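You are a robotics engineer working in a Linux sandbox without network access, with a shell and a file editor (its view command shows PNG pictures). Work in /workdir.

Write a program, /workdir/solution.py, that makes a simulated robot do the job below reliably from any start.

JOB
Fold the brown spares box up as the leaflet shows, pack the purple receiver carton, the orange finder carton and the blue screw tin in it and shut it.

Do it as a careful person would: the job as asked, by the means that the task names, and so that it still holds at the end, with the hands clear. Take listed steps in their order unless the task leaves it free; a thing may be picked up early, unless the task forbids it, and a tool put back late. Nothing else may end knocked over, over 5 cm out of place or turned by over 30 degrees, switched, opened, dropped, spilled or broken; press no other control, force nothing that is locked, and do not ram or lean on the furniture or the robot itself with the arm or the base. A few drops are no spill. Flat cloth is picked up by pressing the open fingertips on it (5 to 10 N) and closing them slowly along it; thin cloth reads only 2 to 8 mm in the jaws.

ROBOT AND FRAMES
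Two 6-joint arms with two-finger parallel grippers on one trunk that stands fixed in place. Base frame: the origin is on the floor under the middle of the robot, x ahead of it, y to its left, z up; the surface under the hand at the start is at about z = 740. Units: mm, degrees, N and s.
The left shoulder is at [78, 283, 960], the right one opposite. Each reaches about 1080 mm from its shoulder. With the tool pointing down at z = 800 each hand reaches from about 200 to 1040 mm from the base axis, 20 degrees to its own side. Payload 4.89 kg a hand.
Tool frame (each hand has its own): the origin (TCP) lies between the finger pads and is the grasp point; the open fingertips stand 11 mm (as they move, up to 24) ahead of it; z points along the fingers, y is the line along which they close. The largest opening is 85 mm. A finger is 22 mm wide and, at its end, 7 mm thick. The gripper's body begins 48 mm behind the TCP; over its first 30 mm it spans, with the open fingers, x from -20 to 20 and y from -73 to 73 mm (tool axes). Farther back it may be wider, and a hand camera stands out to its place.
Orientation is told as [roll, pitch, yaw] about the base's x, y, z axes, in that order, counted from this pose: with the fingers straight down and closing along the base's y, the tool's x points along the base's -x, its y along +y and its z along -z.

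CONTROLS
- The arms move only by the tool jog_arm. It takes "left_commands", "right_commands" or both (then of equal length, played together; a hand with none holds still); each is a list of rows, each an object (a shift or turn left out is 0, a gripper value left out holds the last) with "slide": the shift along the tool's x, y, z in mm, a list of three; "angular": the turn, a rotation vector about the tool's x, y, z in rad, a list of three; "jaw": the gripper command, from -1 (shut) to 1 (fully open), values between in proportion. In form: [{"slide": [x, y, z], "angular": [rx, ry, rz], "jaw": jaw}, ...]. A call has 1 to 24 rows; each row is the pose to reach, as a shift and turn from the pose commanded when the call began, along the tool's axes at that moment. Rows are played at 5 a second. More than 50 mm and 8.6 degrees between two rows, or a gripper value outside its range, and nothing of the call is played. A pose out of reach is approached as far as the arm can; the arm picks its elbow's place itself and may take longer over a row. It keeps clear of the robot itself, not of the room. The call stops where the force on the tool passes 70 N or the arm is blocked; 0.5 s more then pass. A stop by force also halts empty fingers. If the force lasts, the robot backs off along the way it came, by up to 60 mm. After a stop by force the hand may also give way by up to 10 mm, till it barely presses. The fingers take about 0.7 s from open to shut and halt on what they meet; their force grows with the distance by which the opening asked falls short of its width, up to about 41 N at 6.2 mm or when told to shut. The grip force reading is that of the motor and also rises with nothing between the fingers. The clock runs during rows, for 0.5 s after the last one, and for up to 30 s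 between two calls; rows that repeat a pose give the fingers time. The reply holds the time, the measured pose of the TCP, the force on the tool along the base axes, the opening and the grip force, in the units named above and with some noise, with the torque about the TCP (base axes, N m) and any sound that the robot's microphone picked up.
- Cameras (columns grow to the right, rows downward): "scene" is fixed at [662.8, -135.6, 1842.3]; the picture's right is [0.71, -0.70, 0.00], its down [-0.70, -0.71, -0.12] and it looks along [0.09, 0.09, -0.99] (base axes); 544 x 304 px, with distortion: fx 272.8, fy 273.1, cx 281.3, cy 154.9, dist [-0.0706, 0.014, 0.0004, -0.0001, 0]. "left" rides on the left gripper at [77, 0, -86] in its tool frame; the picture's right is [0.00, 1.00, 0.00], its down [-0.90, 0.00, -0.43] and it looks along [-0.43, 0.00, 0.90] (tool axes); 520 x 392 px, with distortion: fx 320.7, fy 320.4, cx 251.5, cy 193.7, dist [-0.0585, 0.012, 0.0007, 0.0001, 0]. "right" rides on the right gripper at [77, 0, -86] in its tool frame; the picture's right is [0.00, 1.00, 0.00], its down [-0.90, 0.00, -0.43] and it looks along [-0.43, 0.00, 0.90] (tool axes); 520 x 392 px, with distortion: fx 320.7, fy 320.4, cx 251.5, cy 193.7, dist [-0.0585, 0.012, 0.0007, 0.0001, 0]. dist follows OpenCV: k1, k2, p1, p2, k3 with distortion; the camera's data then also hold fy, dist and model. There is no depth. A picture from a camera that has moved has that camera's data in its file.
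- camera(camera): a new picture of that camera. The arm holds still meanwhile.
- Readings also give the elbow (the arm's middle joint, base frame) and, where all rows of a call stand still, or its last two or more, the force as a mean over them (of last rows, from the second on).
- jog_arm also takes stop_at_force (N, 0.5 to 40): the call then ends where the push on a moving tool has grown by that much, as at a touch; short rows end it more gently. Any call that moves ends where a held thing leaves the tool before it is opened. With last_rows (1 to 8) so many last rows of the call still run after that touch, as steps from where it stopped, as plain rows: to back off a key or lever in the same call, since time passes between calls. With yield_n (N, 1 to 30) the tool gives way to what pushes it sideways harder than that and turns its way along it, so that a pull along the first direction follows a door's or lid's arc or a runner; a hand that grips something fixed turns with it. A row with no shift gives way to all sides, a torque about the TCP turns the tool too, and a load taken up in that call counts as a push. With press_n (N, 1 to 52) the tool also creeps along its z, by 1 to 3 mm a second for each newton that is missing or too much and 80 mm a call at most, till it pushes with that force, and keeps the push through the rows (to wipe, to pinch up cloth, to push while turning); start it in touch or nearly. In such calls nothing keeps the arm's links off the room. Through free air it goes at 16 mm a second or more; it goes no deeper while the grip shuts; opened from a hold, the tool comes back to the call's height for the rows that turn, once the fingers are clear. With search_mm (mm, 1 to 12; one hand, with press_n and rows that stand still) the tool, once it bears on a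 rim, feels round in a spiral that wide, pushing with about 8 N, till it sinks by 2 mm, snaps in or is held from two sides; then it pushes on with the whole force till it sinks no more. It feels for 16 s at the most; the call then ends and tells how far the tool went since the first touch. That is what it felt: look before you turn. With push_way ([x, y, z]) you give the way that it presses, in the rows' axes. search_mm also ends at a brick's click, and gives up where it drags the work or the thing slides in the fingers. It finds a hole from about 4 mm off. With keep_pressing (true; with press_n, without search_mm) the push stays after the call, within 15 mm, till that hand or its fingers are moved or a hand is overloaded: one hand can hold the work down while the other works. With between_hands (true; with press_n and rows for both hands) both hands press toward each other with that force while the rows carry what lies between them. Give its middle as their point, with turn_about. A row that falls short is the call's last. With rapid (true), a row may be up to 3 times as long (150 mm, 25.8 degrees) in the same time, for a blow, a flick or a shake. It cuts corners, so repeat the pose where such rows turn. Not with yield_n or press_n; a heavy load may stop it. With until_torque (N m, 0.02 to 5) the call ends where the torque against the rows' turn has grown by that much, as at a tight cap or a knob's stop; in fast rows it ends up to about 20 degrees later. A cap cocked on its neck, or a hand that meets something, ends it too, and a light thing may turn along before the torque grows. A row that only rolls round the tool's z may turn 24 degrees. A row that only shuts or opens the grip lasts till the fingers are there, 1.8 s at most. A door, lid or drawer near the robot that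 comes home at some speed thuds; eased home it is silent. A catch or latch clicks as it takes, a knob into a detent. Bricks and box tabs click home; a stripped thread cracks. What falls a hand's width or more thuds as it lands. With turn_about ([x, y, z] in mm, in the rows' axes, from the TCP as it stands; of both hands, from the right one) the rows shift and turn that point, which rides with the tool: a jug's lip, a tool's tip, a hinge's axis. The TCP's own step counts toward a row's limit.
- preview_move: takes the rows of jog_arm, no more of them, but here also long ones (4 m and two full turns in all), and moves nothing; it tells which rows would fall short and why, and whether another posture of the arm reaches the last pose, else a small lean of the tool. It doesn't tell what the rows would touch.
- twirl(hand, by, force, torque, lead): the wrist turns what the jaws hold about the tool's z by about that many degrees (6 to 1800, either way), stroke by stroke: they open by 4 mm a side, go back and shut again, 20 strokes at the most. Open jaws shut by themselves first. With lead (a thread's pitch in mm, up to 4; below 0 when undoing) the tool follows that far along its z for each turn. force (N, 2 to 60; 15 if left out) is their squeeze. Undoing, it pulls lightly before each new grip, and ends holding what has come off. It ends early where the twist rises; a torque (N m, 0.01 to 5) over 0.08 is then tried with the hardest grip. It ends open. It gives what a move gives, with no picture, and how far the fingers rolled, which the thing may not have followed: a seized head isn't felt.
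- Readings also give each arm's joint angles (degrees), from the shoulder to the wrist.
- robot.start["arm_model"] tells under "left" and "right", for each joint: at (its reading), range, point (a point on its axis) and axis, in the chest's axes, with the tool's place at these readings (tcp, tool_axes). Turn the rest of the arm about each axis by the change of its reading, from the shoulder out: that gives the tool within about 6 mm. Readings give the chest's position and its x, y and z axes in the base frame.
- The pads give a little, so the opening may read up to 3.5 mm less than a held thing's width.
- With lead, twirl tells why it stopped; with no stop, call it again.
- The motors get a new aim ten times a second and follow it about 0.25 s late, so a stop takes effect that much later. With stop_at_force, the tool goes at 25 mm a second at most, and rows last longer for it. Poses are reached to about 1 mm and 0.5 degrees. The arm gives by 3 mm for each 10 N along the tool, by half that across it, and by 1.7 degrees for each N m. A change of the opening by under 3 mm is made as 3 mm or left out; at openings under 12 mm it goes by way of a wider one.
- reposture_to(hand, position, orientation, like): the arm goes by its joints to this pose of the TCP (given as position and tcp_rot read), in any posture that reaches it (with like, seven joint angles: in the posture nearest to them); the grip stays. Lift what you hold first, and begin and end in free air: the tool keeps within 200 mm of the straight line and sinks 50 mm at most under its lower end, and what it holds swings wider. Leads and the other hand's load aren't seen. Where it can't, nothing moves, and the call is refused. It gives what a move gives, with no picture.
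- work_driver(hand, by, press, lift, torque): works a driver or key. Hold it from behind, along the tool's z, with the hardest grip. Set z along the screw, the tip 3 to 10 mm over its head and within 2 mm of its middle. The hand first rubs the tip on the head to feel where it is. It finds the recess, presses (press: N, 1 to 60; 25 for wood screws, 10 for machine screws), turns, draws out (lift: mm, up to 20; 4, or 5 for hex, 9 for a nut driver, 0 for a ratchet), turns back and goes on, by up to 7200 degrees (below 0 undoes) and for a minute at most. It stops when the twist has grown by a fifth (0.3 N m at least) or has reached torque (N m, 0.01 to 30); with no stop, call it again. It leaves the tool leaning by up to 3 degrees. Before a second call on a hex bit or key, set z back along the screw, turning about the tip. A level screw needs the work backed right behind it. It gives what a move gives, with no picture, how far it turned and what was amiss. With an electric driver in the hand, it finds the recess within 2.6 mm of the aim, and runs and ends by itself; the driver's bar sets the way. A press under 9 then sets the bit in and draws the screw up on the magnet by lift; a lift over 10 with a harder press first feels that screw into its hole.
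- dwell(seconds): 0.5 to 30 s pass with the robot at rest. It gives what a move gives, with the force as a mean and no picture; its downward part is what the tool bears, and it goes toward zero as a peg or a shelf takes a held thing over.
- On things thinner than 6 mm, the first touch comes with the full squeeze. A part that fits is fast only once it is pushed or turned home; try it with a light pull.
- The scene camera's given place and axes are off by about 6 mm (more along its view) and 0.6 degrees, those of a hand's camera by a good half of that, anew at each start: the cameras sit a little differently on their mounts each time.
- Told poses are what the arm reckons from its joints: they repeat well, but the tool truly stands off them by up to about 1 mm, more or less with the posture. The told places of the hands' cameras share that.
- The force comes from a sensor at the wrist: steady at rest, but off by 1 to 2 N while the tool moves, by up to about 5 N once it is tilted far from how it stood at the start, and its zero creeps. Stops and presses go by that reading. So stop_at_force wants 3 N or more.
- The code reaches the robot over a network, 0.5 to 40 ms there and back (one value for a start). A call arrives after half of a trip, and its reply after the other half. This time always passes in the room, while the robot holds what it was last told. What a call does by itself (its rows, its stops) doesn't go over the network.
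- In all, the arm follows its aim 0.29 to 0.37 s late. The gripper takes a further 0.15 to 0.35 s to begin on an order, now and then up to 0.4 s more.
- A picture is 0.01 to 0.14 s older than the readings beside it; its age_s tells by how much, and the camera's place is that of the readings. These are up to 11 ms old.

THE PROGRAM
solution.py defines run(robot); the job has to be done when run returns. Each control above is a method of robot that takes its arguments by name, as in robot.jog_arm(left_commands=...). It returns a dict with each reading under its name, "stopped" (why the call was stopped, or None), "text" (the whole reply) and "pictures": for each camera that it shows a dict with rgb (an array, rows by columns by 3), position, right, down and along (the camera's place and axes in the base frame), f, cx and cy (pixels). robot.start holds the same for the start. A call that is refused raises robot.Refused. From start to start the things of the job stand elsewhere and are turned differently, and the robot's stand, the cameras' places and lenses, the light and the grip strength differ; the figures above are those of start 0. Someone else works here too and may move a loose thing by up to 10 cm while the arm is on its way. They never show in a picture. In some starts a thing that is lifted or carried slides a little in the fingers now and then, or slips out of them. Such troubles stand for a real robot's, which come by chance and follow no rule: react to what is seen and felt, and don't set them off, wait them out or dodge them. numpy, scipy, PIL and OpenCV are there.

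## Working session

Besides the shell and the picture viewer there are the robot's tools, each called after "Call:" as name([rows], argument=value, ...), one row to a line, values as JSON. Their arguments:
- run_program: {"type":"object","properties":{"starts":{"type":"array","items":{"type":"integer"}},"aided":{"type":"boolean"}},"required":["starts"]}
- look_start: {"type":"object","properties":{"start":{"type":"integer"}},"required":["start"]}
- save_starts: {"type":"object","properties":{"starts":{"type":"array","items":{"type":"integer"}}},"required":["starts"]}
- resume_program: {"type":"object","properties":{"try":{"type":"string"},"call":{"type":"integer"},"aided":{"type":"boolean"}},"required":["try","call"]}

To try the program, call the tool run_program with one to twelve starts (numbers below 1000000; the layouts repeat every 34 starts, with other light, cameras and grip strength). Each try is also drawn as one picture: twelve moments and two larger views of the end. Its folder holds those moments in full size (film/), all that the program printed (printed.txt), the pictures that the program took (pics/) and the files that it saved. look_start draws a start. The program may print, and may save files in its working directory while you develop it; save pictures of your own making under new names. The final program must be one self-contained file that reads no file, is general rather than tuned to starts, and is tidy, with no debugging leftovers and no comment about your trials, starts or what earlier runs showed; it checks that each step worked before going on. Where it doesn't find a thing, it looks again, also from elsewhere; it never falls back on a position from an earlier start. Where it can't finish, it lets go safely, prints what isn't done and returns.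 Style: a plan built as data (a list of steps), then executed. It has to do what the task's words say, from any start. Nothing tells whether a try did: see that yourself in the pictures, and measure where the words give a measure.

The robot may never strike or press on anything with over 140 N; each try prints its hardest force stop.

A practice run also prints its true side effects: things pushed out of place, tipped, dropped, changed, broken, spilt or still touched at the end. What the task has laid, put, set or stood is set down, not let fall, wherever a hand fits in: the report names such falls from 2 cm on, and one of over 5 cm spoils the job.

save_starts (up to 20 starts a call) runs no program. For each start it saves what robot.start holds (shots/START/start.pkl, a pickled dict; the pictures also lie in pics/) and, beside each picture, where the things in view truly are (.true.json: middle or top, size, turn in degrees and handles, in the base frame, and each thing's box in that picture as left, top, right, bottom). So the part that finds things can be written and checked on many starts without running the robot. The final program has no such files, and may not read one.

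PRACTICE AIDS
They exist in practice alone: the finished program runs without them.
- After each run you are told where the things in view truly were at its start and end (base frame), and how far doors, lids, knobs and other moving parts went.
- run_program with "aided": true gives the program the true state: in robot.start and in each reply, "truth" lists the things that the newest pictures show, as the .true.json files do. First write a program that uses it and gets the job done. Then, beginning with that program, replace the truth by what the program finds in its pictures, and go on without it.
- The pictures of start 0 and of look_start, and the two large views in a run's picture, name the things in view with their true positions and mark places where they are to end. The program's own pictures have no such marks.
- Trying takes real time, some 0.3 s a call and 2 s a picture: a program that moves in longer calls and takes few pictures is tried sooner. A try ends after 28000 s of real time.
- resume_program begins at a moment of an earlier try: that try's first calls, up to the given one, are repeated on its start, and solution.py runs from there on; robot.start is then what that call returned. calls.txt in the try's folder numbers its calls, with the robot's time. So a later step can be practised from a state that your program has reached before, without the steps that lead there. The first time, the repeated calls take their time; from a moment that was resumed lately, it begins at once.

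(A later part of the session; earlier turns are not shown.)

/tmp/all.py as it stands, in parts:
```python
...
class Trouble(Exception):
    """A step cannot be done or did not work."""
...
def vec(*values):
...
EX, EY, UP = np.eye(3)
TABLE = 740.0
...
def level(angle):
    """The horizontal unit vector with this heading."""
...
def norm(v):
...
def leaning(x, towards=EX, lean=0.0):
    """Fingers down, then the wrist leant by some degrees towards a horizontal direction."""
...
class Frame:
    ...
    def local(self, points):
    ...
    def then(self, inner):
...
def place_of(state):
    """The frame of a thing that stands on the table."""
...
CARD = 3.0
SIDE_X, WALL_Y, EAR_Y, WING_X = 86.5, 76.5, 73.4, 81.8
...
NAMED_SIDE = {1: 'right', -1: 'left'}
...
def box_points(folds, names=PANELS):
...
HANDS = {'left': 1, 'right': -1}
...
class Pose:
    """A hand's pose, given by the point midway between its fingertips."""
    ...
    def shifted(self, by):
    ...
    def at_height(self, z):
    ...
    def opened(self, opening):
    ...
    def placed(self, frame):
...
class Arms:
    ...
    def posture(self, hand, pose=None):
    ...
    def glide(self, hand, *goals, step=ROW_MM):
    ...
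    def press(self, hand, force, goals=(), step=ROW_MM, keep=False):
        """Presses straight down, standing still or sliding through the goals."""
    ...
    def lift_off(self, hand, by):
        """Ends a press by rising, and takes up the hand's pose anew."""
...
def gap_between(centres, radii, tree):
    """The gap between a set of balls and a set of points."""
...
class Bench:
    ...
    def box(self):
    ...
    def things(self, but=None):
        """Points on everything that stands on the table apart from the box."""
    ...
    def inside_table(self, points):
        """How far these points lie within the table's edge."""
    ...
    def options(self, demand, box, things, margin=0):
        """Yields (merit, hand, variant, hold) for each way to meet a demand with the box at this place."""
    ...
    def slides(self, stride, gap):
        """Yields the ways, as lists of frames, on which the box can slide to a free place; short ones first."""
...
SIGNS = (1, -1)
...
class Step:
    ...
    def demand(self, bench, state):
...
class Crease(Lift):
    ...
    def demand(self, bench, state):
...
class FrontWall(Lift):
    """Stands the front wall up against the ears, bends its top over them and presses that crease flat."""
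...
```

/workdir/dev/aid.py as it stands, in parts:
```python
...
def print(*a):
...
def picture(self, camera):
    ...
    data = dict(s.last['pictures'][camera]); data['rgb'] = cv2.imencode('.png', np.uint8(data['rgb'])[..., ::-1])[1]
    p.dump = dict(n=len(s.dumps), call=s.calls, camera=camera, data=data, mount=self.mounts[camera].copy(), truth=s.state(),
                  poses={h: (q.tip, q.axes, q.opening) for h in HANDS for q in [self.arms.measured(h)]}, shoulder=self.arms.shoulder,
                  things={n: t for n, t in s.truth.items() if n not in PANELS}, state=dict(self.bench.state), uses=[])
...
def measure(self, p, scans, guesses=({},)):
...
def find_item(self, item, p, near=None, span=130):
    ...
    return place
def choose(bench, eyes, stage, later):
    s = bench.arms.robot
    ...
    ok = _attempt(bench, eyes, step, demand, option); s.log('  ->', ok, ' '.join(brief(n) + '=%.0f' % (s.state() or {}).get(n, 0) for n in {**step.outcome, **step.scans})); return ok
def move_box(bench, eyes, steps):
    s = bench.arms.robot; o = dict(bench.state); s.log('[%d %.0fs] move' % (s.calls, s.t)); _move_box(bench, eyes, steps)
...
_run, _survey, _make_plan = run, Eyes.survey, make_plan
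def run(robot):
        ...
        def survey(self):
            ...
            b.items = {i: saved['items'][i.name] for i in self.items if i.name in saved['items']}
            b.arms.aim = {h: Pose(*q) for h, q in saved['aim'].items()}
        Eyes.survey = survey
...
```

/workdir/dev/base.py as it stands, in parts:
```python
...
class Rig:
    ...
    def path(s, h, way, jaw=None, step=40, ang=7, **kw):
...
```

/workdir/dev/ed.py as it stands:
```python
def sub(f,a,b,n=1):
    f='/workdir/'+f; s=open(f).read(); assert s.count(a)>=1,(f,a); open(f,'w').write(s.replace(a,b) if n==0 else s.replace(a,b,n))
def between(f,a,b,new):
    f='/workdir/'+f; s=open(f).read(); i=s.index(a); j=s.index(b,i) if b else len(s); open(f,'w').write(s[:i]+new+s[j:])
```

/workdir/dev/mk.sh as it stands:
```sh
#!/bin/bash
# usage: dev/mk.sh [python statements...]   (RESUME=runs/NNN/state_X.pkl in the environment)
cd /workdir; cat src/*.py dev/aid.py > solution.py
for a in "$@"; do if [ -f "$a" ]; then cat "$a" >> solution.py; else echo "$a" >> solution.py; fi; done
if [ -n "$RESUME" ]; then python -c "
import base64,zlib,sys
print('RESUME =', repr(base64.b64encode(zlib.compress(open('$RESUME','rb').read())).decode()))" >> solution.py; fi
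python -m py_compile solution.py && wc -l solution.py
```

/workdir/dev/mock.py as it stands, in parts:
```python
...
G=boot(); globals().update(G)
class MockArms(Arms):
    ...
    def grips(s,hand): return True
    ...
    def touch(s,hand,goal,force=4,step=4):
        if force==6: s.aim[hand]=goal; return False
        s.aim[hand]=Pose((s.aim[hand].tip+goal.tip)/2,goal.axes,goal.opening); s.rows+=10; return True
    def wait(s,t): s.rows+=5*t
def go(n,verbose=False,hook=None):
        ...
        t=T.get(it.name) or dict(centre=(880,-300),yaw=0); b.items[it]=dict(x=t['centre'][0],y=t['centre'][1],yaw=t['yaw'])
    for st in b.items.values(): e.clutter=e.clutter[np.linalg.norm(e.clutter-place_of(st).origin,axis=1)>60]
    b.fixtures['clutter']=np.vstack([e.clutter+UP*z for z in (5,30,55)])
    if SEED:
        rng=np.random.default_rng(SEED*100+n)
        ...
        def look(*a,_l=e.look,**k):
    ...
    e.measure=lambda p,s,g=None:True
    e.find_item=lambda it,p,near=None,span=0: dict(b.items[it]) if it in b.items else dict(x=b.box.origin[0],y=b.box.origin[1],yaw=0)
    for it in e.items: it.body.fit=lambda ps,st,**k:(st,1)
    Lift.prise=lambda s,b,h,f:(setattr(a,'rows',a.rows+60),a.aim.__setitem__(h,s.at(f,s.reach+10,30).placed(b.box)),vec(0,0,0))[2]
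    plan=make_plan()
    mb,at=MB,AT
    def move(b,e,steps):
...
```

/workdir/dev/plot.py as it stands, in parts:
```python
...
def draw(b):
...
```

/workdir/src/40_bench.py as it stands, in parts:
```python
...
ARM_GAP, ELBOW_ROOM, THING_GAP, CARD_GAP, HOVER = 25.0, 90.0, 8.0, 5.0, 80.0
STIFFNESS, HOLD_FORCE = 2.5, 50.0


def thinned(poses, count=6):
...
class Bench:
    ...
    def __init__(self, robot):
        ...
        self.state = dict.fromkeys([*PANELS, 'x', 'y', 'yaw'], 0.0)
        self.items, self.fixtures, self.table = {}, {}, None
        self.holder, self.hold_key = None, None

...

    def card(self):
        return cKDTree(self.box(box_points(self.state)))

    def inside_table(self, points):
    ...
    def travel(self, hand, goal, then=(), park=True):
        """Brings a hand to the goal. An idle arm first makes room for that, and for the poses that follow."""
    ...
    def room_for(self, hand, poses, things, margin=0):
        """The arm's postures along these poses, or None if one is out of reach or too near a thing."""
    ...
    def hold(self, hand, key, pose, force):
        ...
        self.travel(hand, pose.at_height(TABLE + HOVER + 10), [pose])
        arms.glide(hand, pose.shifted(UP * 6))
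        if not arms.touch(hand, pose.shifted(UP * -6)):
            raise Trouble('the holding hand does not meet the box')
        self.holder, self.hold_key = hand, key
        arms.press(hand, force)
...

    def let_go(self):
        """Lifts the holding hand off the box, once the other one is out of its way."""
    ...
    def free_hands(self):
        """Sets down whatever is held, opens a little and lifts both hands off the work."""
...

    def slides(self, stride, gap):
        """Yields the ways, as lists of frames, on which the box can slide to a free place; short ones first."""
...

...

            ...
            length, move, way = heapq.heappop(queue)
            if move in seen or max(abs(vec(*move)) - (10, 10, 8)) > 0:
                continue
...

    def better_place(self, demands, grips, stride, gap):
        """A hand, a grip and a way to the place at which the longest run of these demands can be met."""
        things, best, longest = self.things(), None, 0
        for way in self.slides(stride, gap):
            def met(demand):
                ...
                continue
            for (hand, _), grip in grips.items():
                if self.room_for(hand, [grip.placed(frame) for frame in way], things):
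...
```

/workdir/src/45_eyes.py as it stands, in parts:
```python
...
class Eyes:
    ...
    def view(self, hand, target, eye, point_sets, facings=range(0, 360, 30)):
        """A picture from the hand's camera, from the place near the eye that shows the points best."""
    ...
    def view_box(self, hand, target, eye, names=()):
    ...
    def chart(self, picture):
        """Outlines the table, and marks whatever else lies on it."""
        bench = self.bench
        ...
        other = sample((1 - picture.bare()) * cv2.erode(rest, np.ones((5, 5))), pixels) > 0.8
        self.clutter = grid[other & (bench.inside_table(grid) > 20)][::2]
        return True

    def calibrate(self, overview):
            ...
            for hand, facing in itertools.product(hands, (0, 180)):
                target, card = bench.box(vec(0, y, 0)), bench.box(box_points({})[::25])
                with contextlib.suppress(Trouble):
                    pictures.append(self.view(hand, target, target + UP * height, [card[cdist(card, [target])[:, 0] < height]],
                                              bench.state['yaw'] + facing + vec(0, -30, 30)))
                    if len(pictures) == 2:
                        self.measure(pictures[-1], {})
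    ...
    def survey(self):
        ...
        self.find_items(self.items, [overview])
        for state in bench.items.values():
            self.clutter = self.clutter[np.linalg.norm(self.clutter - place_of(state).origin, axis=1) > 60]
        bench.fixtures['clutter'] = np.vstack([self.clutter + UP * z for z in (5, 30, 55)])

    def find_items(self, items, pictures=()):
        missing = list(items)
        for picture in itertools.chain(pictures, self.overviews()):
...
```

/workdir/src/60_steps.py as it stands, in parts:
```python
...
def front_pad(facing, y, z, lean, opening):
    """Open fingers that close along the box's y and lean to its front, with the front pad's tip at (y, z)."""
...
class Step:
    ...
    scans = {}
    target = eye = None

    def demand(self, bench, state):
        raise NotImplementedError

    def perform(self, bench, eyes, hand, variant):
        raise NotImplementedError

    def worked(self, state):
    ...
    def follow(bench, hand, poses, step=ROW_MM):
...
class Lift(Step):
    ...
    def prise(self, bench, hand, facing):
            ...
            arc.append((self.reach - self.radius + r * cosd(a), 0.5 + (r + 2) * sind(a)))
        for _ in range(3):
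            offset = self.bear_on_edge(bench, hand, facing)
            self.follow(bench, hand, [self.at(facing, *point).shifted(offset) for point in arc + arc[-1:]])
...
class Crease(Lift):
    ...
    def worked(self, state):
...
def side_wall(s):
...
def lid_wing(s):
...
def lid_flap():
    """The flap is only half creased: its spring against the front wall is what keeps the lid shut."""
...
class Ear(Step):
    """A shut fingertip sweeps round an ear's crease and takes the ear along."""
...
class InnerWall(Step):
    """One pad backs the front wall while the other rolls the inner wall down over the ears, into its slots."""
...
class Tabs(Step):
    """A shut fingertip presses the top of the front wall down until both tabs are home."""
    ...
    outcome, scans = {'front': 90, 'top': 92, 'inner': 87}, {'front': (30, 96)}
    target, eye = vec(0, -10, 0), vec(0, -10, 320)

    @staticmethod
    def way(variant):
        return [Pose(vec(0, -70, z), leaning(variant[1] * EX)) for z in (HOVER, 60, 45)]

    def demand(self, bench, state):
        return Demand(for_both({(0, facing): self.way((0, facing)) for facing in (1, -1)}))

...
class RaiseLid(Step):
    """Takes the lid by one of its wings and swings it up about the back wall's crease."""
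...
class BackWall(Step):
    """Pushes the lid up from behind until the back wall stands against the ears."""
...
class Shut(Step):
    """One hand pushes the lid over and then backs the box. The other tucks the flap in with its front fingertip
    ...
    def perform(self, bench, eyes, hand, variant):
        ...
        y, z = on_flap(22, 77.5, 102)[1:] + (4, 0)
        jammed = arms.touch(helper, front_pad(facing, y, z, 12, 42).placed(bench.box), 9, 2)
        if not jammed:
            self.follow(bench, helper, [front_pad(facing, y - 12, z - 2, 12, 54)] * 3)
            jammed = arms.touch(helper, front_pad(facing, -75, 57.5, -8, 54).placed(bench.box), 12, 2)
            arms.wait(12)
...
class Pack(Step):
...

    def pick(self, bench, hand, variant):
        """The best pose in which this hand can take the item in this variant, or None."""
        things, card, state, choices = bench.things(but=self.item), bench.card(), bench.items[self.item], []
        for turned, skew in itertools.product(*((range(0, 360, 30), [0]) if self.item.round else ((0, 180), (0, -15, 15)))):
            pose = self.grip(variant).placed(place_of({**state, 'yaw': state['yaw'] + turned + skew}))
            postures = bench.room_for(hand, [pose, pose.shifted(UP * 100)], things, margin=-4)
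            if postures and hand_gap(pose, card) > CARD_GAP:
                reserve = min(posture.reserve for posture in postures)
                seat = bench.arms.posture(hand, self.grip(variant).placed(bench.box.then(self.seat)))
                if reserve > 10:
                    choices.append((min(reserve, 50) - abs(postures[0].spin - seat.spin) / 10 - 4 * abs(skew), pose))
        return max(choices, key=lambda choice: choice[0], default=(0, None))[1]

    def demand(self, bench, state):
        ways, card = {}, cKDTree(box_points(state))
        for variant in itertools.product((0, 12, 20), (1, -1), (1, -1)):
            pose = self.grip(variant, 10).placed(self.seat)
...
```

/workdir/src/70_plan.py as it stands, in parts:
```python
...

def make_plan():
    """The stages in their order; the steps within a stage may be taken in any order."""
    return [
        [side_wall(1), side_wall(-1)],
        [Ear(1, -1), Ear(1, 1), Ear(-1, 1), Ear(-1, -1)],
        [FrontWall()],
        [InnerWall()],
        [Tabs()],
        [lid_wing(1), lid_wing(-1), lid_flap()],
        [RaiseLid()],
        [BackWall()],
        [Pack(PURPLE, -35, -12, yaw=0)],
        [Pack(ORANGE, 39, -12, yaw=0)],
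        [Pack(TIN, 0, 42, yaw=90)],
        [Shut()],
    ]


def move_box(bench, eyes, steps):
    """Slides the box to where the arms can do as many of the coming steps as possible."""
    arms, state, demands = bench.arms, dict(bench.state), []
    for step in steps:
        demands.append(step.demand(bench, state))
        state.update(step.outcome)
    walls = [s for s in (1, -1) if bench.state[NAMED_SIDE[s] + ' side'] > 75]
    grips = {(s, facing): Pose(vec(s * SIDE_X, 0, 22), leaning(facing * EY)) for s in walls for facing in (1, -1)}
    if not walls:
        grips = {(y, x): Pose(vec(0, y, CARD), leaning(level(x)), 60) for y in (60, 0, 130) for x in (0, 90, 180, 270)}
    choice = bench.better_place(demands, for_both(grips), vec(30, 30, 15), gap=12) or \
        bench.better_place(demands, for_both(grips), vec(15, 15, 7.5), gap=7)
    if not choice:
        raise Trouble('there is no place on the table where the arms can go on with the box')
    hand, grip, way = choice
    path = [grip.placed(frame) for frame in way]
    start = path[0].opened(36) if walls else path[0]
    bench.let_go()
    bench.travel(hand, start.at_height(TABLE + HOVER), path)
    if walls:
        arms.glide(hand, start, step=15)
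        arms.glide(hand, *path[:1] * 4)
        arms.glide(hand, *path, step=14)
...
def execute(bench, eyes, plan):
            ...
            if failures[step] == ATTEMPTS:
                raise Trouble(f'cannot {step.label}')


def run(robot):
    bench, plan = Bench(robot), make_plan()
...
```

```bash
cd /workdir; cat > /tmp/d5.py <<'EOF'
import sys; sys.path.insert(0,'/workdir/dev')
import mock; from mock import *
import plot
go(5,True); b=G['B']
cv2.imwrite('/tmp/m.png',plot.draw(b))
print(b.state)
d=FrontWall().demand(b,b.state); things=b.things()
print(len(d.holds))
for (hand,v),way in d.ways.items():
    for p in way:
        q=b.arms.posture(hand,p.placed(b.box)); print(hand,v,b.box.local(p.placed(b.box).tip).round(),'res %.0f spin %.0f gap %.0f table %.0f'%(q.reserve,q.spin,gap_between(q.centres,q.radii,things),b.inside_table(p.placed(b.box).tip)))
for stride,gap in ((vec(30,30,15),12),(vec(15,15,7.5),7)):
    ws=list(b.slides(stride,gap)); print(len(ws), [np.round([*(w[-1].origin[:2]-b.box.origin[:2]),w[-1].yaw-b.box.yaw]).tolist() for w in ws[:30]])
    print('met',sum(1 for w in ws if next(b.options(d,w[-1],things,margin=gap*2/3),None)))
EOF
python /tmp/d5.py 2>&1 | tail -36 | cut -c1-700
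```

```text
Trouble: there is no place on the table where the arms can go on with the box
5 (767 51 127) FAIL there is no place on the table where the arms can go on with the box sim303 cpu8 pics22 rsL(0, 1)((-55, 40, 3.0), 42, 150, 1) lsR(0, 1)((35, 40, 3.0), 30, 30, 1) rfeL(0, 0)((-35, 40, 3.0), 30, 150, 1) lbeR(0, 180)((55, -40, 3.0), 15, 0, 1) rbeL(0, 0)((-35, -40, 3.0), 30, 150, -1) MOVE(-30,-30,-15;2s) lfeR(0, 180)((55, 40, 3.0), 15, 0, 1)  
{'floor': 0.0, 'front': 0.0, 'top': 0.0, 'inner': 0.0, 'back': 0.0, 'lid': 0.0, 'flap': 0.0, 'right side': 92, 'right front ear': 82, 'right back ear': 82, 'right wing': 0.0, 'left side': 92, 'left front ear': 82, 'left back ear': 82, 'left wing': 0.0, 'x': np.float64(737.0), 'y': np.float64(21.0), 'yaw': 112.0}
106
left (0, 1) [   0. -197.   80.] res -2 spin -146 gap 106 table 232
left (0, 1) [   0. -195.    2.] res 8 spin -146 gap 68 table 231
left (0, 1) [   0. -164.   17.] res -78 spin -152 gap 43 table 219
left (0, 1) [  -0. -123.   44.] res -49 spin -151 gap 67 table 203
left (0, 1) [  0. -92.  58.] res 48 spin -143 gap 132 table 191
left (0, 1) [  0. -69.  60.] res 90 spin -141 gap 156 table 182
left (0, 1) [ -0. -66.  39.] res 96 spin -140 gap 148 table 180
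left (0, -1) [   0. -197.   80.] res -2 spin 34 gap 106 table 232
left (0, -1) [   0. -195.    2.] res 8 spin 34 gap 68 table 231
left (0, -1) [   0. -164.   17.] res -78 spin 28 gap 43 table 219
left (0, -1) [  -0. -123.   44.] res -49 spin 29 gap 67 table 203
left (0, -1) [  0. -92.  58.] res 48 spin 37 gap 132 table 191
left (0, -1) [  0. -69.  60.] res 90 spin 39 gap 156 table 182
left (0, -1) [ -0. -66.  39.] res 96 spin 40 gap 148 table 180
right (0, 1) [   0. -197.   80.] res -85 spin 179 gap 113 table 232
right (0, 1) [   0. -195.    2.] res -75 spin 179 gap 71 table 231
right (0, 1) [   0. -164.   17.] res -187 spin 179 gap 72 table 219
right (0, 1) [  -0. -123.   44.] res -149 spin 179 gap 107 table 203
right (0, 1) [  0. -92.  58.] res -17 spin 179 gap 152 table 191
right (0, 1) [  0. -69.  60.] res 44 spin 179 gap 170 table 182
right (0, 1) [ -0. -66.  39.] res 51 spin 179 gap 166 table 180
right (0, -1) [   0. -197.   80.] res -85 spin -1 gap 113 table 232
right (0, -1) [   0. -195.    2.] res -75 spin -1 gap 71 table 231
right (0, -1) [   0. -164.   17.] res -187 spin -1 gap 72 table 219
right (0, -1) [  -0. -123.   44.] res -149 spin -1 gap 107 table 203
right (0, -1) [  0. -92.  58.] res -17 spin -1 gap 152 table 191
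right (0, -1) [  0. -69.  60.] res 44 spin -1 gap 170 table 182
right (0, -1) [ -0. -66.  39.] res 51 spin -1 gap 169 table 180
27 [[30.0, 30.0, 15.0], [60.0, 30.0, 0.0], [60.0, 60.0, 0.0], [90.0, 60.0, 0.0], [90.0, 30.0, 15.0], [60.0, 90.0, -15.0], [90.0, 90.0, -15.0], [120.0, 60.0, 0.0], [120.0, 90.0, 0.0], [120.0, 60.0, 15.0], [120.0, 90.0, -15.0], [60.0, 120.0, -30.0], [150.0, 90.0, 0.0], [150.0, 60.0, 15.0], [150.0, 90.0, -15.0], [180.0, 90.0, 0.0], [180.0, 90.0, 15.0], [210.0, 120.0, 0.0], [210.0, 120.0, -15.0], [210.0, 120.0, 15.0], [240.0, 120.0, 0.0], [240.0, 120.0, -15.0], [240.0, 150.0, 15.0], [270.0, 120.0, 0.0], [270.0, 150.0, 0.0], [270.0, 180.0, 15.0], [300.0, 150.0, 0.0]]
met 0
263 [[15.0, 0.0, 0.0], [15.0, -15.0, 0.0], [15.0, 15.0, 0.0], [0.0, 15.0, 8.0], [15.0, 0.0, 8.0], [15.0, 15.0, 8.0], [30.0, 0.0, 0.0], [30.0, 15.0, 0.0], [0.0, 30.0, 8.0], [30.0, 0.0, 8.0], [30.0, 30.0, 0.0], [15.0, 30.0, 8.0], [30.0, -15.0, -7.0], [30.0, 15.0, 8.0], [0.0, 30.0, 15.0], [30.0, -30.0, -7.0], [30.0, 30.0, 8.0], [45.0, 15.0, 0.0], [15.0, 30.0, 15.0], [30.0, 15.0, 15.0], [45.0, 0.0, 8.0], [30.0, 30.0, 15.0], [45.0, 30.0, 0.0], [15.0, 45.0, 8.0], [45.0, 15.0, 8.0], [0.0, 45.0, 15.0], [45.0, 45.0, 0.0], [45.0, 30.0, 8.0], [30.0, 45.0, 8.0], [15.0, 45.0, 15.0]]
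met 0
```

View /tmp/m.png

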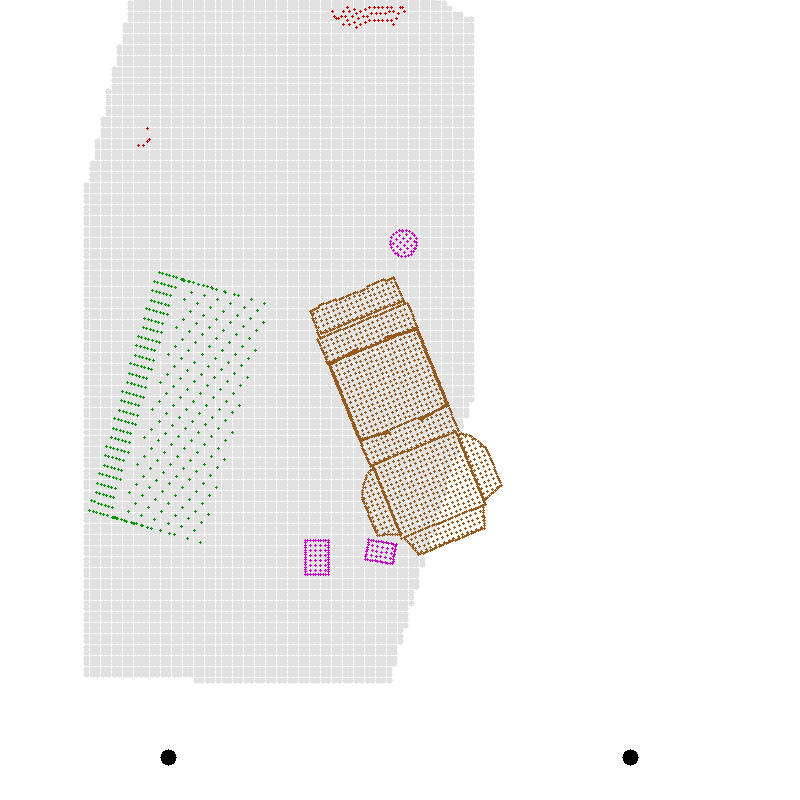

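```bash
cd /workdir; ls runs | tail -8; for r in 058 059 060; do grep -v '^   !' runs/${r}_start5/log.txt | cut -c1-170 | grep -E 'move|front wall|see' | head -24; echo; done
```

```text
055_start5
055_start8
056_start5
057_start5
058_start5
059_start5
060_start5
061_start5
  see#0 r ok d=(0.1 -0.6 0.2) 0.1s 
  see#1 r ok d=(-1.0 0.4 -0.4) ls 94/94 lfe -38/-38 lbe -38/-38 0.3s 
  see#2 r ok d=(-1.6 0.4 -0.3) ls 85/85 lbe 5/83 0.3s BAD
  see#3 l ok d=(1.8 2.8 -0.1) 0.2s 
  see#4 l ok d=(1.3 3.2 -0.2) rs 88/87 rfe 89/84 0.3s 
  see#5 l ok d=(0.7 4.5 -0.2) 0.1s 
  see#6 l ok d=(0.2 5.0 -0.1) rs 88/88 rbe 83/81 0.3s 
[144 303s] move
  see#7 l ok d=(2.6 1.6 -0.0) 0.2s 
  moved -122 59 -270
  see#8 l ok d=(2.3 -2.6 0.1) 0.2s 
  see#9 l ok d=(2.6 -1.8 0.2) ls 85/85 lfe 87/83 0.3s 
[172 366s] stand the front wall up ('left', (0, 1), ((0, 35, 3.0), 42, 60, 1))
  see#10 l ok d=(3.3 -1.9 0.3) 0.2s 
  see#11 l ok d=(3.1 -2.9 0.4) front 61/52 top 25/13 inner 8/40 1.1s BAD
  see#12 l ok d=(2.5 -2.6 0.4) front 50/52 top 80/29 inner 100/73 0.4s 
  see#13 l ok d=(2.8 -2.5 -0.1) front 30/41 top 79/23 inner 100/73 0.2s 
  see#14 l ok d=(3.7 2.4 -0.1) top 43/23 inner 56/73 0.2s 
  see#15 l ok d=(1.8 -2.3 0.1) front 48/52 top 80/23 inner 100/73 0.2s 


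[172 366s] stand the front wall up ('left', (0, 1), ((0, 35, 3.0), 42, 60, 1))
  see#0 l ok d=(2.8 -2.9 0.2) 0.2s 
  see#1 l ok d=(3.3 -2.8 0.3) front 53/52 top 49/46 inner 16/18 1.1s 
  see#2 l ok d=(2.7 -3.0 -0.6) front 54/52 top 80/56 inner 100/34 0.2s 
  see#3 l ok d=(2.9 -2.9 -0.5) top 48/56 inner 52/34 0.2s 
  see#4 l ok d=(2.3 -2.5 -0.3) front 54/52 top 80/56 inner 100/37 0.2s 
```

```bash
cd /workdir; cat > /tmp/e.py <<'EOF'
from ed import *
sub('src/40_bench.py', "if move in seen or max(abs(vec(*move)) - (10, 10, 8)) > 0:", "if move in seen or max(abs(move * stride) - SLIDE_RANGE) > 0:")
sub('src/40_bench.py', "STIFFNESS, HOLD_FORCE = 2.5, 50.0\n", "STIFFNESS, HOLD_FORCE = 2.5, 50.0\nSLIDE_RANGE = vec(270, 270, 165)\n")
EOF
PYTHONPATH=dev python /tmp/e.py; export OMP_NUM_THREADS=1 OPENBLAS_NUM_THREADS=1; (SEED=1 python dev/mock.py 5 14 30 & SEED=2 python dev/mock.py 5 14 30; wait; python dev/mock.py 5 &  SEED=3 python dev/mock.py 5; wait) 2>&1 | cut -c1-330
```

```text
5 (767 51 127) OK sim772 cpu17 pics43 rsL lsR rfeL lbeR rbeL MOVE(-119,76,97;7s) lfeL fL iL tL fR rwR lwL rR bR pL pR pR sR  
5 (767 51 127) OK sim790 cpu17 pics44 rsL lsR rfeL lbeR rbeL MOVE(32,31,-60;1s) lfeR MOVE(-148,45,157;6s) fL iL tL fR rwR lwL rR bR pL pL pR sR  
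14 (750 70 92) OK sim792 cpu22 pics45 lsR MOVE(-1,-61,0;5s) rsL rbeL rfeL lbeR lfeR MOVE(-90,30,30;5s) fL iL tL rwL MOVE(-2,64,0;1s) fR lwR rL bR pR pR pL sR  
14 (750 70 92) OK sim780 cpu22 pics45 lsR MOVE(4,-59,0;5s) rsL rbeL rfeL lbeR lfeR MOVE(-87,60,30;6s) fL iL tL fR rwL MOVE(-1,32,-0;1s) lwL rL bR pR pR pL sR  
30 (736 30 117) OK sim768 cpu25 pics45 lsR MOVE(2,-61,-22;12s) rsL rbeL rfeL lbeR lfeR MOVE(-91,62,31;1s) fL iL tL rwL MOVE(-31,-31,120;2s) fR lwL rR bR pR pR pL sR  
30 (736 30 117) OK sim762 cpu31 pics44 lsR MOVE(-1,-59,-15;15s) rsL rfeL rbeL lbeR lfeR MOVE(-118,88,15;1s) fL iL tL MOVE(-120,2,149;4s) rwR fR lwR rR bR pR pR pL sR  
5 (767 51 127) OK sim837 cpu18 pics46 rsL lsR rfeL lbeR rbeL MOVE(-45,-30,-90;5s) lfeR fR iR tR fL lwR MOVE(30,-30,15;3s) rwL rR bL pR pR pR MOVE(-30,30,-15;0s) sL  
5 (767 51 127) OK sim807 cpu24 pics45 rsL lsR rfeL lbeR rbeL MOVE(30,31,-60;1s) lfeR MOVE(-148,45,158;12s) fL iL tL rwR fR lwL rR bR pL pR pR sR  
```

```bash
cd /workdir; cat > /tmp/e.py <<'EOF'
from ed import *
S='src/60_steps.py'
between(S, '    def pick(self, bench, hand, variant):', '    def demand(self, bench, state):\n        ways, card', '''    def pick(self, bench, hand, variant):
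        """The best pose in which this hand can take the item in this variant, or None."""
        things, walls, state = bench.things(but=self.item), bench.card(above=2 * CARD), bench.items[self.item]
        in_box = (abs(bench.box.local(place_of(state).origin)[:2]) < (SIDE_X, WALL_Y)).all()
        grip = self.grip(variant, 12).shifted(UP * CARD) if in_box else self.grip(variant)
        seat = bench.arms.posture(hand, grip.placed(bench.box.then(self.seat)))
        turns = [(a, 0) for a in range(0, 360, 30)] if self.item.round else itertools.product((0, 180), (0, -15, 15))
        choices = []
        for turned, skew in turns:
            pose = grip.placed(place_of({**state, 'yaw': state['yaw'] + turned + skew}))
            low, high = bench.room_for(hand, [pose, pose.shifted(UP * 100)], things, margin=-4) or (None, None)
            if low and min(low.reserve, high.reserve) > 10 and gap_between(low.centres, low.radii, walls) > 0:
                choices.append((min(low.reserve, high.reserve, 50) - abs(low.spin - seat.spin) / 10 - 4 * abs(skew), pose))
        return max(choices, key=lambda choice: choice[0], default=(0, None))[1]

''')
between(S, '''    def perform(self, bench, eyes, hand, variant):
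        arms, item = bench.arms, self.item''', None, '''    def take(self, bench, hand, pick):
        arms, item = bench.arms, self.item
        del bench.items[item]
        bench.travel(hand, pick.shifted(UP * 28))
        if arms.touch(hand, pick, 6, 5):
            raise Trouble(f'the fingers come down on the {item.name}')
        arms.glide(hand, *[pick.opened(item.size[1] - 3)] * 5)
        if not arms.grips(hand):
            raise Trouble(f'the fingers do not find the {item.name}')
        arms.laden[hand] = True
        arms.glide(hand, arms.aim[hand].shifted(UP * 35), step=15)

    def set_down(self, bench, hand, pose):
        """Carries the item to the pose and lets go of it, unless something is in the way; tells whether it did."""
        arms, width = bench.arms, self.item.size[1]
        pose = pose.opened(width - 3)
        bench.travel(hand, pose.shifted(UP * 68), [pose])
        if not arms.grips(hand):
            raise Trouble(f'the {self.item.name} has slipped out')
        arms.touch(hand, pose.shifted(UP * -2.5), 4)
        if arms.aim[hand].tip[2] > pose.tip[2] + 14:
            arms.glide(hand, pose.shifted(UP * 68), step=15)
            return False
        arms.laden[hand] = False
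        loose = arms.aim[hand].opened(width + 9)
        arms.glide(hand, *[loose] * 4)
        arms.glide(hand, loose.shifted(UP * 75), step=20)
        return True

    def perform(self, bench, eyes, hand, variant):
        pick = self.home_in(bench, eyes, hand, variant)
        self.take(bench, hand, pick)
        if not self.set_down(bench, hand, self.grip(variant).placed(bench.box.then(self.seat))):
            self.set_down(bench, hand, pick)
            raise Trouble(f'something is in the way of the {self.item.name}')

    def check(self, bench, eyes, hand):
        """Looks into the box. The item has to lie clear of the lid's flaps, and at its seat if it can be moved."""
        item, middle = self.item, vec(0, -10, 0)
        for rise in (320, 380):
            picture = eyes.view_box(hand, middle, middle + UP * rise, ['floor'])
            eyes.measure(picture, {})
            place = eyes.find_item(item, picture, bench.box.origin, 110)
            if place:
                bench.items[item] = place
                break
        else:
            eyes.find_items([item])
        top = bench.box.local(place_of(bench.items[item])(item.points))
        within = abs(top[:, 0]).max() < 76 and -60 < top[:, 1].min() and top[:, 1].max() < 72
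        seated = norm((top.mean(0) - self.seat.origin)[:2]) < 10
        if not within or (not seated and self.demand(bench, bench.state).ways):
            return False
        del bench.items[item]
        bench.contents.append(top + UP * CARD)
        return True
''')
sub(S, "    target = eye = None\n", "    target = eye = rests_on = None\n")
sub(S, """    target, eye = vec(0, -10, 0), vec(0, -10, 320)

    @staticmethod
    def way(variant):
        return [Pose(vec(0, -70, z)""", """    target, eye = vec(0, -10, 0), vec(0, -10, 320)

    def __init__(self, rests_on):
        self.rests_on, self.height = rests_on, math.inf

    @staticmethod
    def way(variant):
        return [Pose(vec(0, -70, z)""")
sub(S, """        jammed = arms.touch(helper, front_pad(facing, y, z, 12, 42).placed(bench.box), 9, 2)
        if not jammed:
            self.follow(bench, helper, [front_pad(facing, y - 12, z - 2, 12, 54)] * 3)
            jammed = arms.touch(""", """        if not arms.touch(helper, front_pad(facing, y, z, 12, 42).placed(bench.box), 9, 2):
            self.follow(bench, helper, [front_pad(facing, y - 12, z - 2, 12, 54)] * 3)
            arms.touch(""")
B='src/40_bench.py'
sub(B, "        self.items, self.fixtures, self.table = {}, {}, None\n", "        self.items, self.contents, self.fixtures, self.table = {}, [], {}, None\n")
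sub(B, '''    def card(self):
        return cKDTree(self.box(box_points(self.state)))
''', '''    def card(self, above=-math.inf):
        """Points on the box and on what has been packed in it."""
        points = np.vstack([box_points(self.state), *self.contents])
        return cKDTree(self.box(points[points[:, 2] > above]))
''')
sub(B, """        arms.glide(hand, pose.shifted(UP * 6))
        if not arms.touch(hand, pose.shifted(UP * -6)):
            raise Trouble('the holding hand does not meet the box')
""", """        if not arms.touch(hand, pose.shifted(UP * -6)) or arms.aim[hand].tip[2] > pose.tip[2] + 12:
            raise Trouble('the holding hand does not meet the box where it should')
""")
P='src/70_plan.py'
between(P, 'def make_plan', 'def move_box', '''def make_plan():
    """The stages in their order; the steps within a stage may be taken in any order."""
    inner_wall = InnerWall()
    return [
        [side_wall(1), side_wall(-1)],
        [Ear(1, -1), Ear(1, 1), Ear(-1, 1), Ear(-1, -1)],
        [FrontWall()],
        [inner_wall],
        [Tabs(rests_on=inner_wall)],
        [lid_wing(1), lid_wing(-1), lid_flap()],
        [RaiseLid()],
        [BackWall()],
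        [Pack(PURPLE, -35, -12, yaw=0)],
        [Pack(ORANGE, 39, -12, yaw=0)],
        [Pack(TIN, 0, 42, yaw=90)],
        [Shut()],
    ]


def slide_box(bench, hand, grip, way):
    """Draws the box along a way: by a wall if the grip is a shut one, else with the open fingertips pressed on it."""
    arms, path, pinched = bench.arms, [grip.placed(frame) for frame in way], grip.opening == 0
    start = path[0].opened(36) if pinched else path[0]
    bench.let_go()
    bench.travel(hand, start.at_height(TABLE + HOVER), path)
    if pinched:
        if arms.touch(hand, start, 6):
            raise Trouble('the fingers come down on the wall')
        arms.glide(hand, *path[:1] * 4)
    else:
        arms.touch(hand, start.shifted(UP * -6))
        arms.press(hand, 15)
    for pose, frame in zip(path[1:], way[1:]):
        if pinched:
            arms.glide(hand, pose, step=14)
        else:
            arms.press(hand, 15, [pose.at_height(arms.aim[hand].tip[2])], step=12)
        bench.state.update(x=frame.origin[0], y=frame.origin[1], yaw=frame.yaw)
    if pinched:
        arms.glide(hand, *[path[-1].opened(30)] * 4)
    arms.lift_off(hand, HOVER - grip.tip[2])


''')
between(P, '''    hand, grip, way = choice
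''', '''def choose''', '''    try:
        slide_box(bench, *choice)
    except Trouble as trouble:
        print(f'move the box: {trouble}')
        bench.free_hands()
    eyes.look(choice[0])


''')
sub(P, "    arms, state, demands = bench.arms, dict(bench.state), []", "    state, demands = dict(bench.state), []")
sub(P, """                raise Trouble(f'cannot {step.label}')
""", """                raise Trouble(f'cannot {step.label}')
            if step.rests_on and not step.rests_on.worked(bench.state):
                plan.insert(0, [step.rests_on])
""")
sub(P, "    for _ in range(3):\n        demands = {step", "    for _ in range(ATTEMPTS):\n        demands = {step")
E='src/45_eyes.py'
sub(E, '''        """Outlines the table, and marks whatever else lies on it."""''', '''        """Outlines the table and notes whatever else lies on it; tells whether the picture shows enough of it."""''')
sub(E, "        self.clutter = grid[other & (bench.inside_table(grid) > 20)][::2]\n", """        spots = grid[other & (bench.inside_table(grid) > 20)][::2]
        bench.fixtures['clutter'] = np.vstack([spots + UP * z for z in (5, 30, 55)])
""")
between(E, "        for state in bench.items.values():\n            self.clutter", "\n    def find_items", """        clutter, places = bench.fixtures['clutter'], [(state['x'], state['y']) for state in bench.items.values()]
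        bench.fixtures['clutter'] = clutter[cdist(clutter[:, :2], places).min(1) > 60]
""")
sub(E, """                target, card = bench.box(vec(0, y, 0)), bench.box(box_points({})[::25])
                with contextlib.suppress(Trouble):
                    pictures.append(self.view(hand, target, target + UP * height, [card[cdist(card, [target])[:, 0] < height]],
                                              bench.state['yaw'] + facing + vec(0, -30, 30)))
""", """                target, card = bench.box(vec(0, y, 0)), bench.box(box_points({})[::25])
                near, facings = card[cdist(card, [target])[:, 0] < height], bench.box.yaw + facing + vec(0, -30, 30)
                with contextlib.suppress(Trouble):
                    pictures.append(self.view(hand, target, target + UP * height, [near], facings))
""")
sub('dev/mock.py', """    for st in b.items.values(): e.clutter=e.clutter[np.linalg.norm(e.clutter-place_of(st).origin,axis=1)>60]
    b.fixtures['clutter']=np.vstack([e.clutter+UP*z for z in (5,30,55)])
""", """    cl=b.fixtures['clutter']; b.fixtures['clutter']=cl[cdist(cl[:,:2],[(s['x'],s['y']) for s in b.items.values()]).min(1)>60]
""")
sub('dev/mock.py', "s.aim[hand]=Pose((s.aim[hand].tip+goal.tip)/2,goal.axes,goal.opening)", "s.aim[hand]=goal.shifted(UP*min(4,(s.aim[hand].tip-goal.tip)[2]/2))")
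sub('dev/mock.py', "else dict(x=b.box.origin[0],y=b.box.origin[1],yaw=0)", "else (lambda f:dict(x=f.origin[0],y=f.origin[1],yaw=f.yaw))(b.box.then(seats[it]))")
sub('dev/mock.py', "    plan=make_plan()\n", "    plan=make_plan(); seats={s.item:s.seat for st in plan for s in st if hasattr(s,'seat')}\n")
sub('dev/aid.py', "call=s.calls,\n                 aim=", "call=s.calls, contents=bench.contents,\n                 aim=")
sub('dev/aid.py', "            b.arms.aim = {h", "            b.contents = saved.get('contents', [])\n            b.arms.aim = {h")
EOF
PYTHONPATH=dev python /tmp/e.py; export OMP_NUM_THREADS=1 OPENBLAS_NUM_THREADS=1; (python dev/mock.py 15v 8 & python dev/mock.py 19 2; wait) 2>&1 | cut -c1-1330; cat dev/dry.py
```

```text
19 (778 56 178) OK sim747 cpu15 pics43 rsR MOVE(-60,0,0;5s) lsL lfeL rfeL rbeR lbeR fL iL tL fR lwR MOVE(30,0,15;1s) rwR rR bR pL pL pR sR  
15 (825 254 -167) OK sim789 cpu22 pics42 <cal right 400 0> MOVE(-60,-90,-165;11s) lsR(0, 1)((55, 40, 3.0), 42, 30, 1) rsL(0, 1)((-35, 40, 3.0), 30, 150, 1) rfeL(0, 0)((-35, 40, 3.0), 30, 150, 1) rbeL(0, 0)((-35, -40, 3.0), 30, 210, 1) lfeR(0, 180)((55, 40, 3.0), 15, 0, 1) lbeL(5, 90)((35, -40, 3.0), 15, 240, -1) fR(0, 1)((0, 35, 3.0), 42, 90, 1) iR(0, -1)((0, 35, 3.0), 42, 90, 1) tL(0, 1)None rwL(0, 1)((-50, 170, 3.0), 42, 210, 1) fL(0, 1)((-30, 150, 3.0), 42, 210, 1) MOVE(30,-90,-15;1s) lwR(10, 1)((25, 235, 3.0), 42, 60, 1) rL(0, 30, 70, -1, 1)((30, 0, 3.0), 42, 270, 1) bL(0,)((30, 0, 3.0), 42, 270, 1) pL(0, 1, 1)None pL(12, -1, 1)None pR(12, -1, -1)None sL(0, -1)((0, -72.5, 51), 45, 270, 1)  
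2 (595 -55 -85) OK sim706 cpu12 pics42 lsL rsR rfeR lfeL rbeR lbeL fL iL tL lwL rwR MOVE(-30,30,15;1s) fL rL bL pR pL pR sL  
8 (829 34 6) OK sim737 cpu12 pics43 lsR MOVE(-90,-120,-30;2s) rsR rbeR rfeR lbeL lfeR fR iR tR fL lwL MOVE(0,30,15;1s) rwL rL bL pL pL pR sL  
# runs solution.py against a crude stand-in robot, only to catch Python errors
import runpy,pickle,sys,os,copy,numpy as np,json,glob
from scipy.spatial.transform import Rotation as R
n=int(sys.argv[1]) if len(sys.argv)>1 else 19
os.makedirs('/tmp/dry',exist_ok=True); os.chdir('/tmp/dry'); os.system('rm -f *')
D=np.diag([-1.,1,-1])
class Robot:
    class Refused(Exception): pass
    def __init__(s):
        s.start=pickle.load(open(f'/workdir/shots/{n}/start.pkl','rb')); s.r=dict(s.start); s.k=0
        s.r['truth']=s.start['truth']=json.load(open(glob.glob(f'/workdir/shots/{n}/pics/*scene.true.json')[0]))['things']
    def jog_arm(s,**kw):
        r=s.r=dict(s.r); s.k+=1
        if s.k>60: raise s.Refused('enough')
        for h in ('left','right'):
            if h+'_commands' in kw:
                row=kw[h+'_commands'][-1]; A=R.from_euler('xyz',r[h+'_tcp_rot'],degrees=True).as_matrix()@D
                r[h+'_position']=list(r[h+'_position']+A@row['slide']); r[h+'_tcp_rot']=list(R.from_matrix(A@R.from_rotvec(row['angular']).as_matrix()@D).as_euler('xyz',degrees=True))
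                if 'jaw' in row: r[h+'_opening']=(row['jaw']+1)*42.5
        r['stopped']='touch' if 'stop_at_force' in kw else None; return r
    def dwell(s,seconds): return s.r
    def camera(s,camera): return {'pictures':s.start['pictures'],'truth':s.r['truth']}
runpy.run_path('/workdir/solution.py')['run'](Robot())
os.system('tail -n 4 log.txt | cut -c1-200; tail -n 1 trace.txt')
```

```bash
cd /workdir; cat > /tmp/e.py <<'EOF'
from ed import *
B='src/40_bench.py'; P='src/70_plan.py'
sub(B, "SLIDE_RANGE = vec(270, 270, 165)\n", "# Searches for a better place, coarse then fine: the strides in x, y and yaw, how many of them, and the gap to keep.\nSEARCHES = ((vec(30, 30, 15), (10, 10, 8), 12), (vec(15, 15, 7.5), (14, 14, 22), 7))\n")
sub(B, "max(abs(move * stride) - SLIDE_RANGE) > 0", "max(abs(vec(*move)) - span) > 0")
sub(B, "def slides(self, stride, gap)", "def slides(self, stride, span, gap)")
sub(B, "def better_place(self, demands, grips, stride, gap)", "def better_place(self, demands, grips, stride, span, gap)")
sub(B, "self.slides(stride, gap)", "self.slides(stride, span, gap)")
between(P, "def move_box", "    if not choice:", '''def move_box(bench, eyes, steps):
    """Slides the box to where the arms can do as many of the coming steps as possible; a flat one just far enough."""
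    walls = [s for s in SIGNS if bench.state[NAMED_SIDE[s] + ' side'] > 75]
    grips = [Pose(vec(s * SIDE_X, 0, 22), leaning(facing * EY)) for s in walls for facing in SIGNS]
    if not walls:
        grips = [Pose(vec(0, y, CARD), leaning(level(x)), 60) for y in (60, 0, 130) for x in (0, 90, 180, 270)]
    state, demands = dict(bench.state), []
    for step in steps if walls else steps[:1]:
        demands.append(step.demand(bench, state))
        state.update(step.outcome)
    choice = next(filter(None, (bench.better_place(demands, grips, *search) for search in SEARCHES)), None)
''')
sub(B, "for (hand, _), grip in grips.items():", "for hand, grip in itertools.product(HANDS, grips):")
EOF
PYTHONPATH=dev python /tmp/e.py; export OMP_NUM_THREADS=1 OPENBLAS_NUM_THREADS=1; (python dev/mock.py 15 & python dev/mock.py 5; wait) 2>&1 | cut -c1-330
cat > /tmp/p.py <<'EOF'
make_plan = lambda: [st for st in _make_plan() if isinstance(st[0], Pack)]
EOF
dev/mk.sh "OVERRIDE=False" /tmp/p.py; python dev/dry.py 19
```

```text
5 (767 51 127) OK sim824 cpu17 pics46 rsL lsR rfeL lbeR rbeL MOVE(-45,-30,-90;4s) lfeR fR iR tR fL lwR MOVE(30,-30,15;2s) rwL rR bL pR pR pR MOVE(-30,30,-15;0s) sL  
15 (825 254 -167) OK sim793 cpu19 pics44 <cal right 400 0> MOVE(-30,0,0;0s) lsL rsR lfeL rfeL MOVE(-60,-150,15;9s) rbeR lbeL fL iL tL rwR fR MOVE(0,0,-30;1s) lwR rR bR pL pL pR sR  
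2003 solution.py
calibrated False s[ 0 -2  4  3  3 10  0  0] l[ 1  1 -2 -1  1 -8  0  0] r[0 0 0 2 0 2 0 0] 9s d=(-0.5 0.7 0.5)
  see#19 l ok d=(-0.5 0.7 0.5) 0.1s 
Stopped: enough. Not done: pack the purple receiver carton; pack the orange finder carton; pack the blue screw tin
end: 81 calls 0s cpu 9s 
81 0s L24 tip[ 241.9 -206.6  207.9] F[0. 0. 0.] op0.0/0  
```

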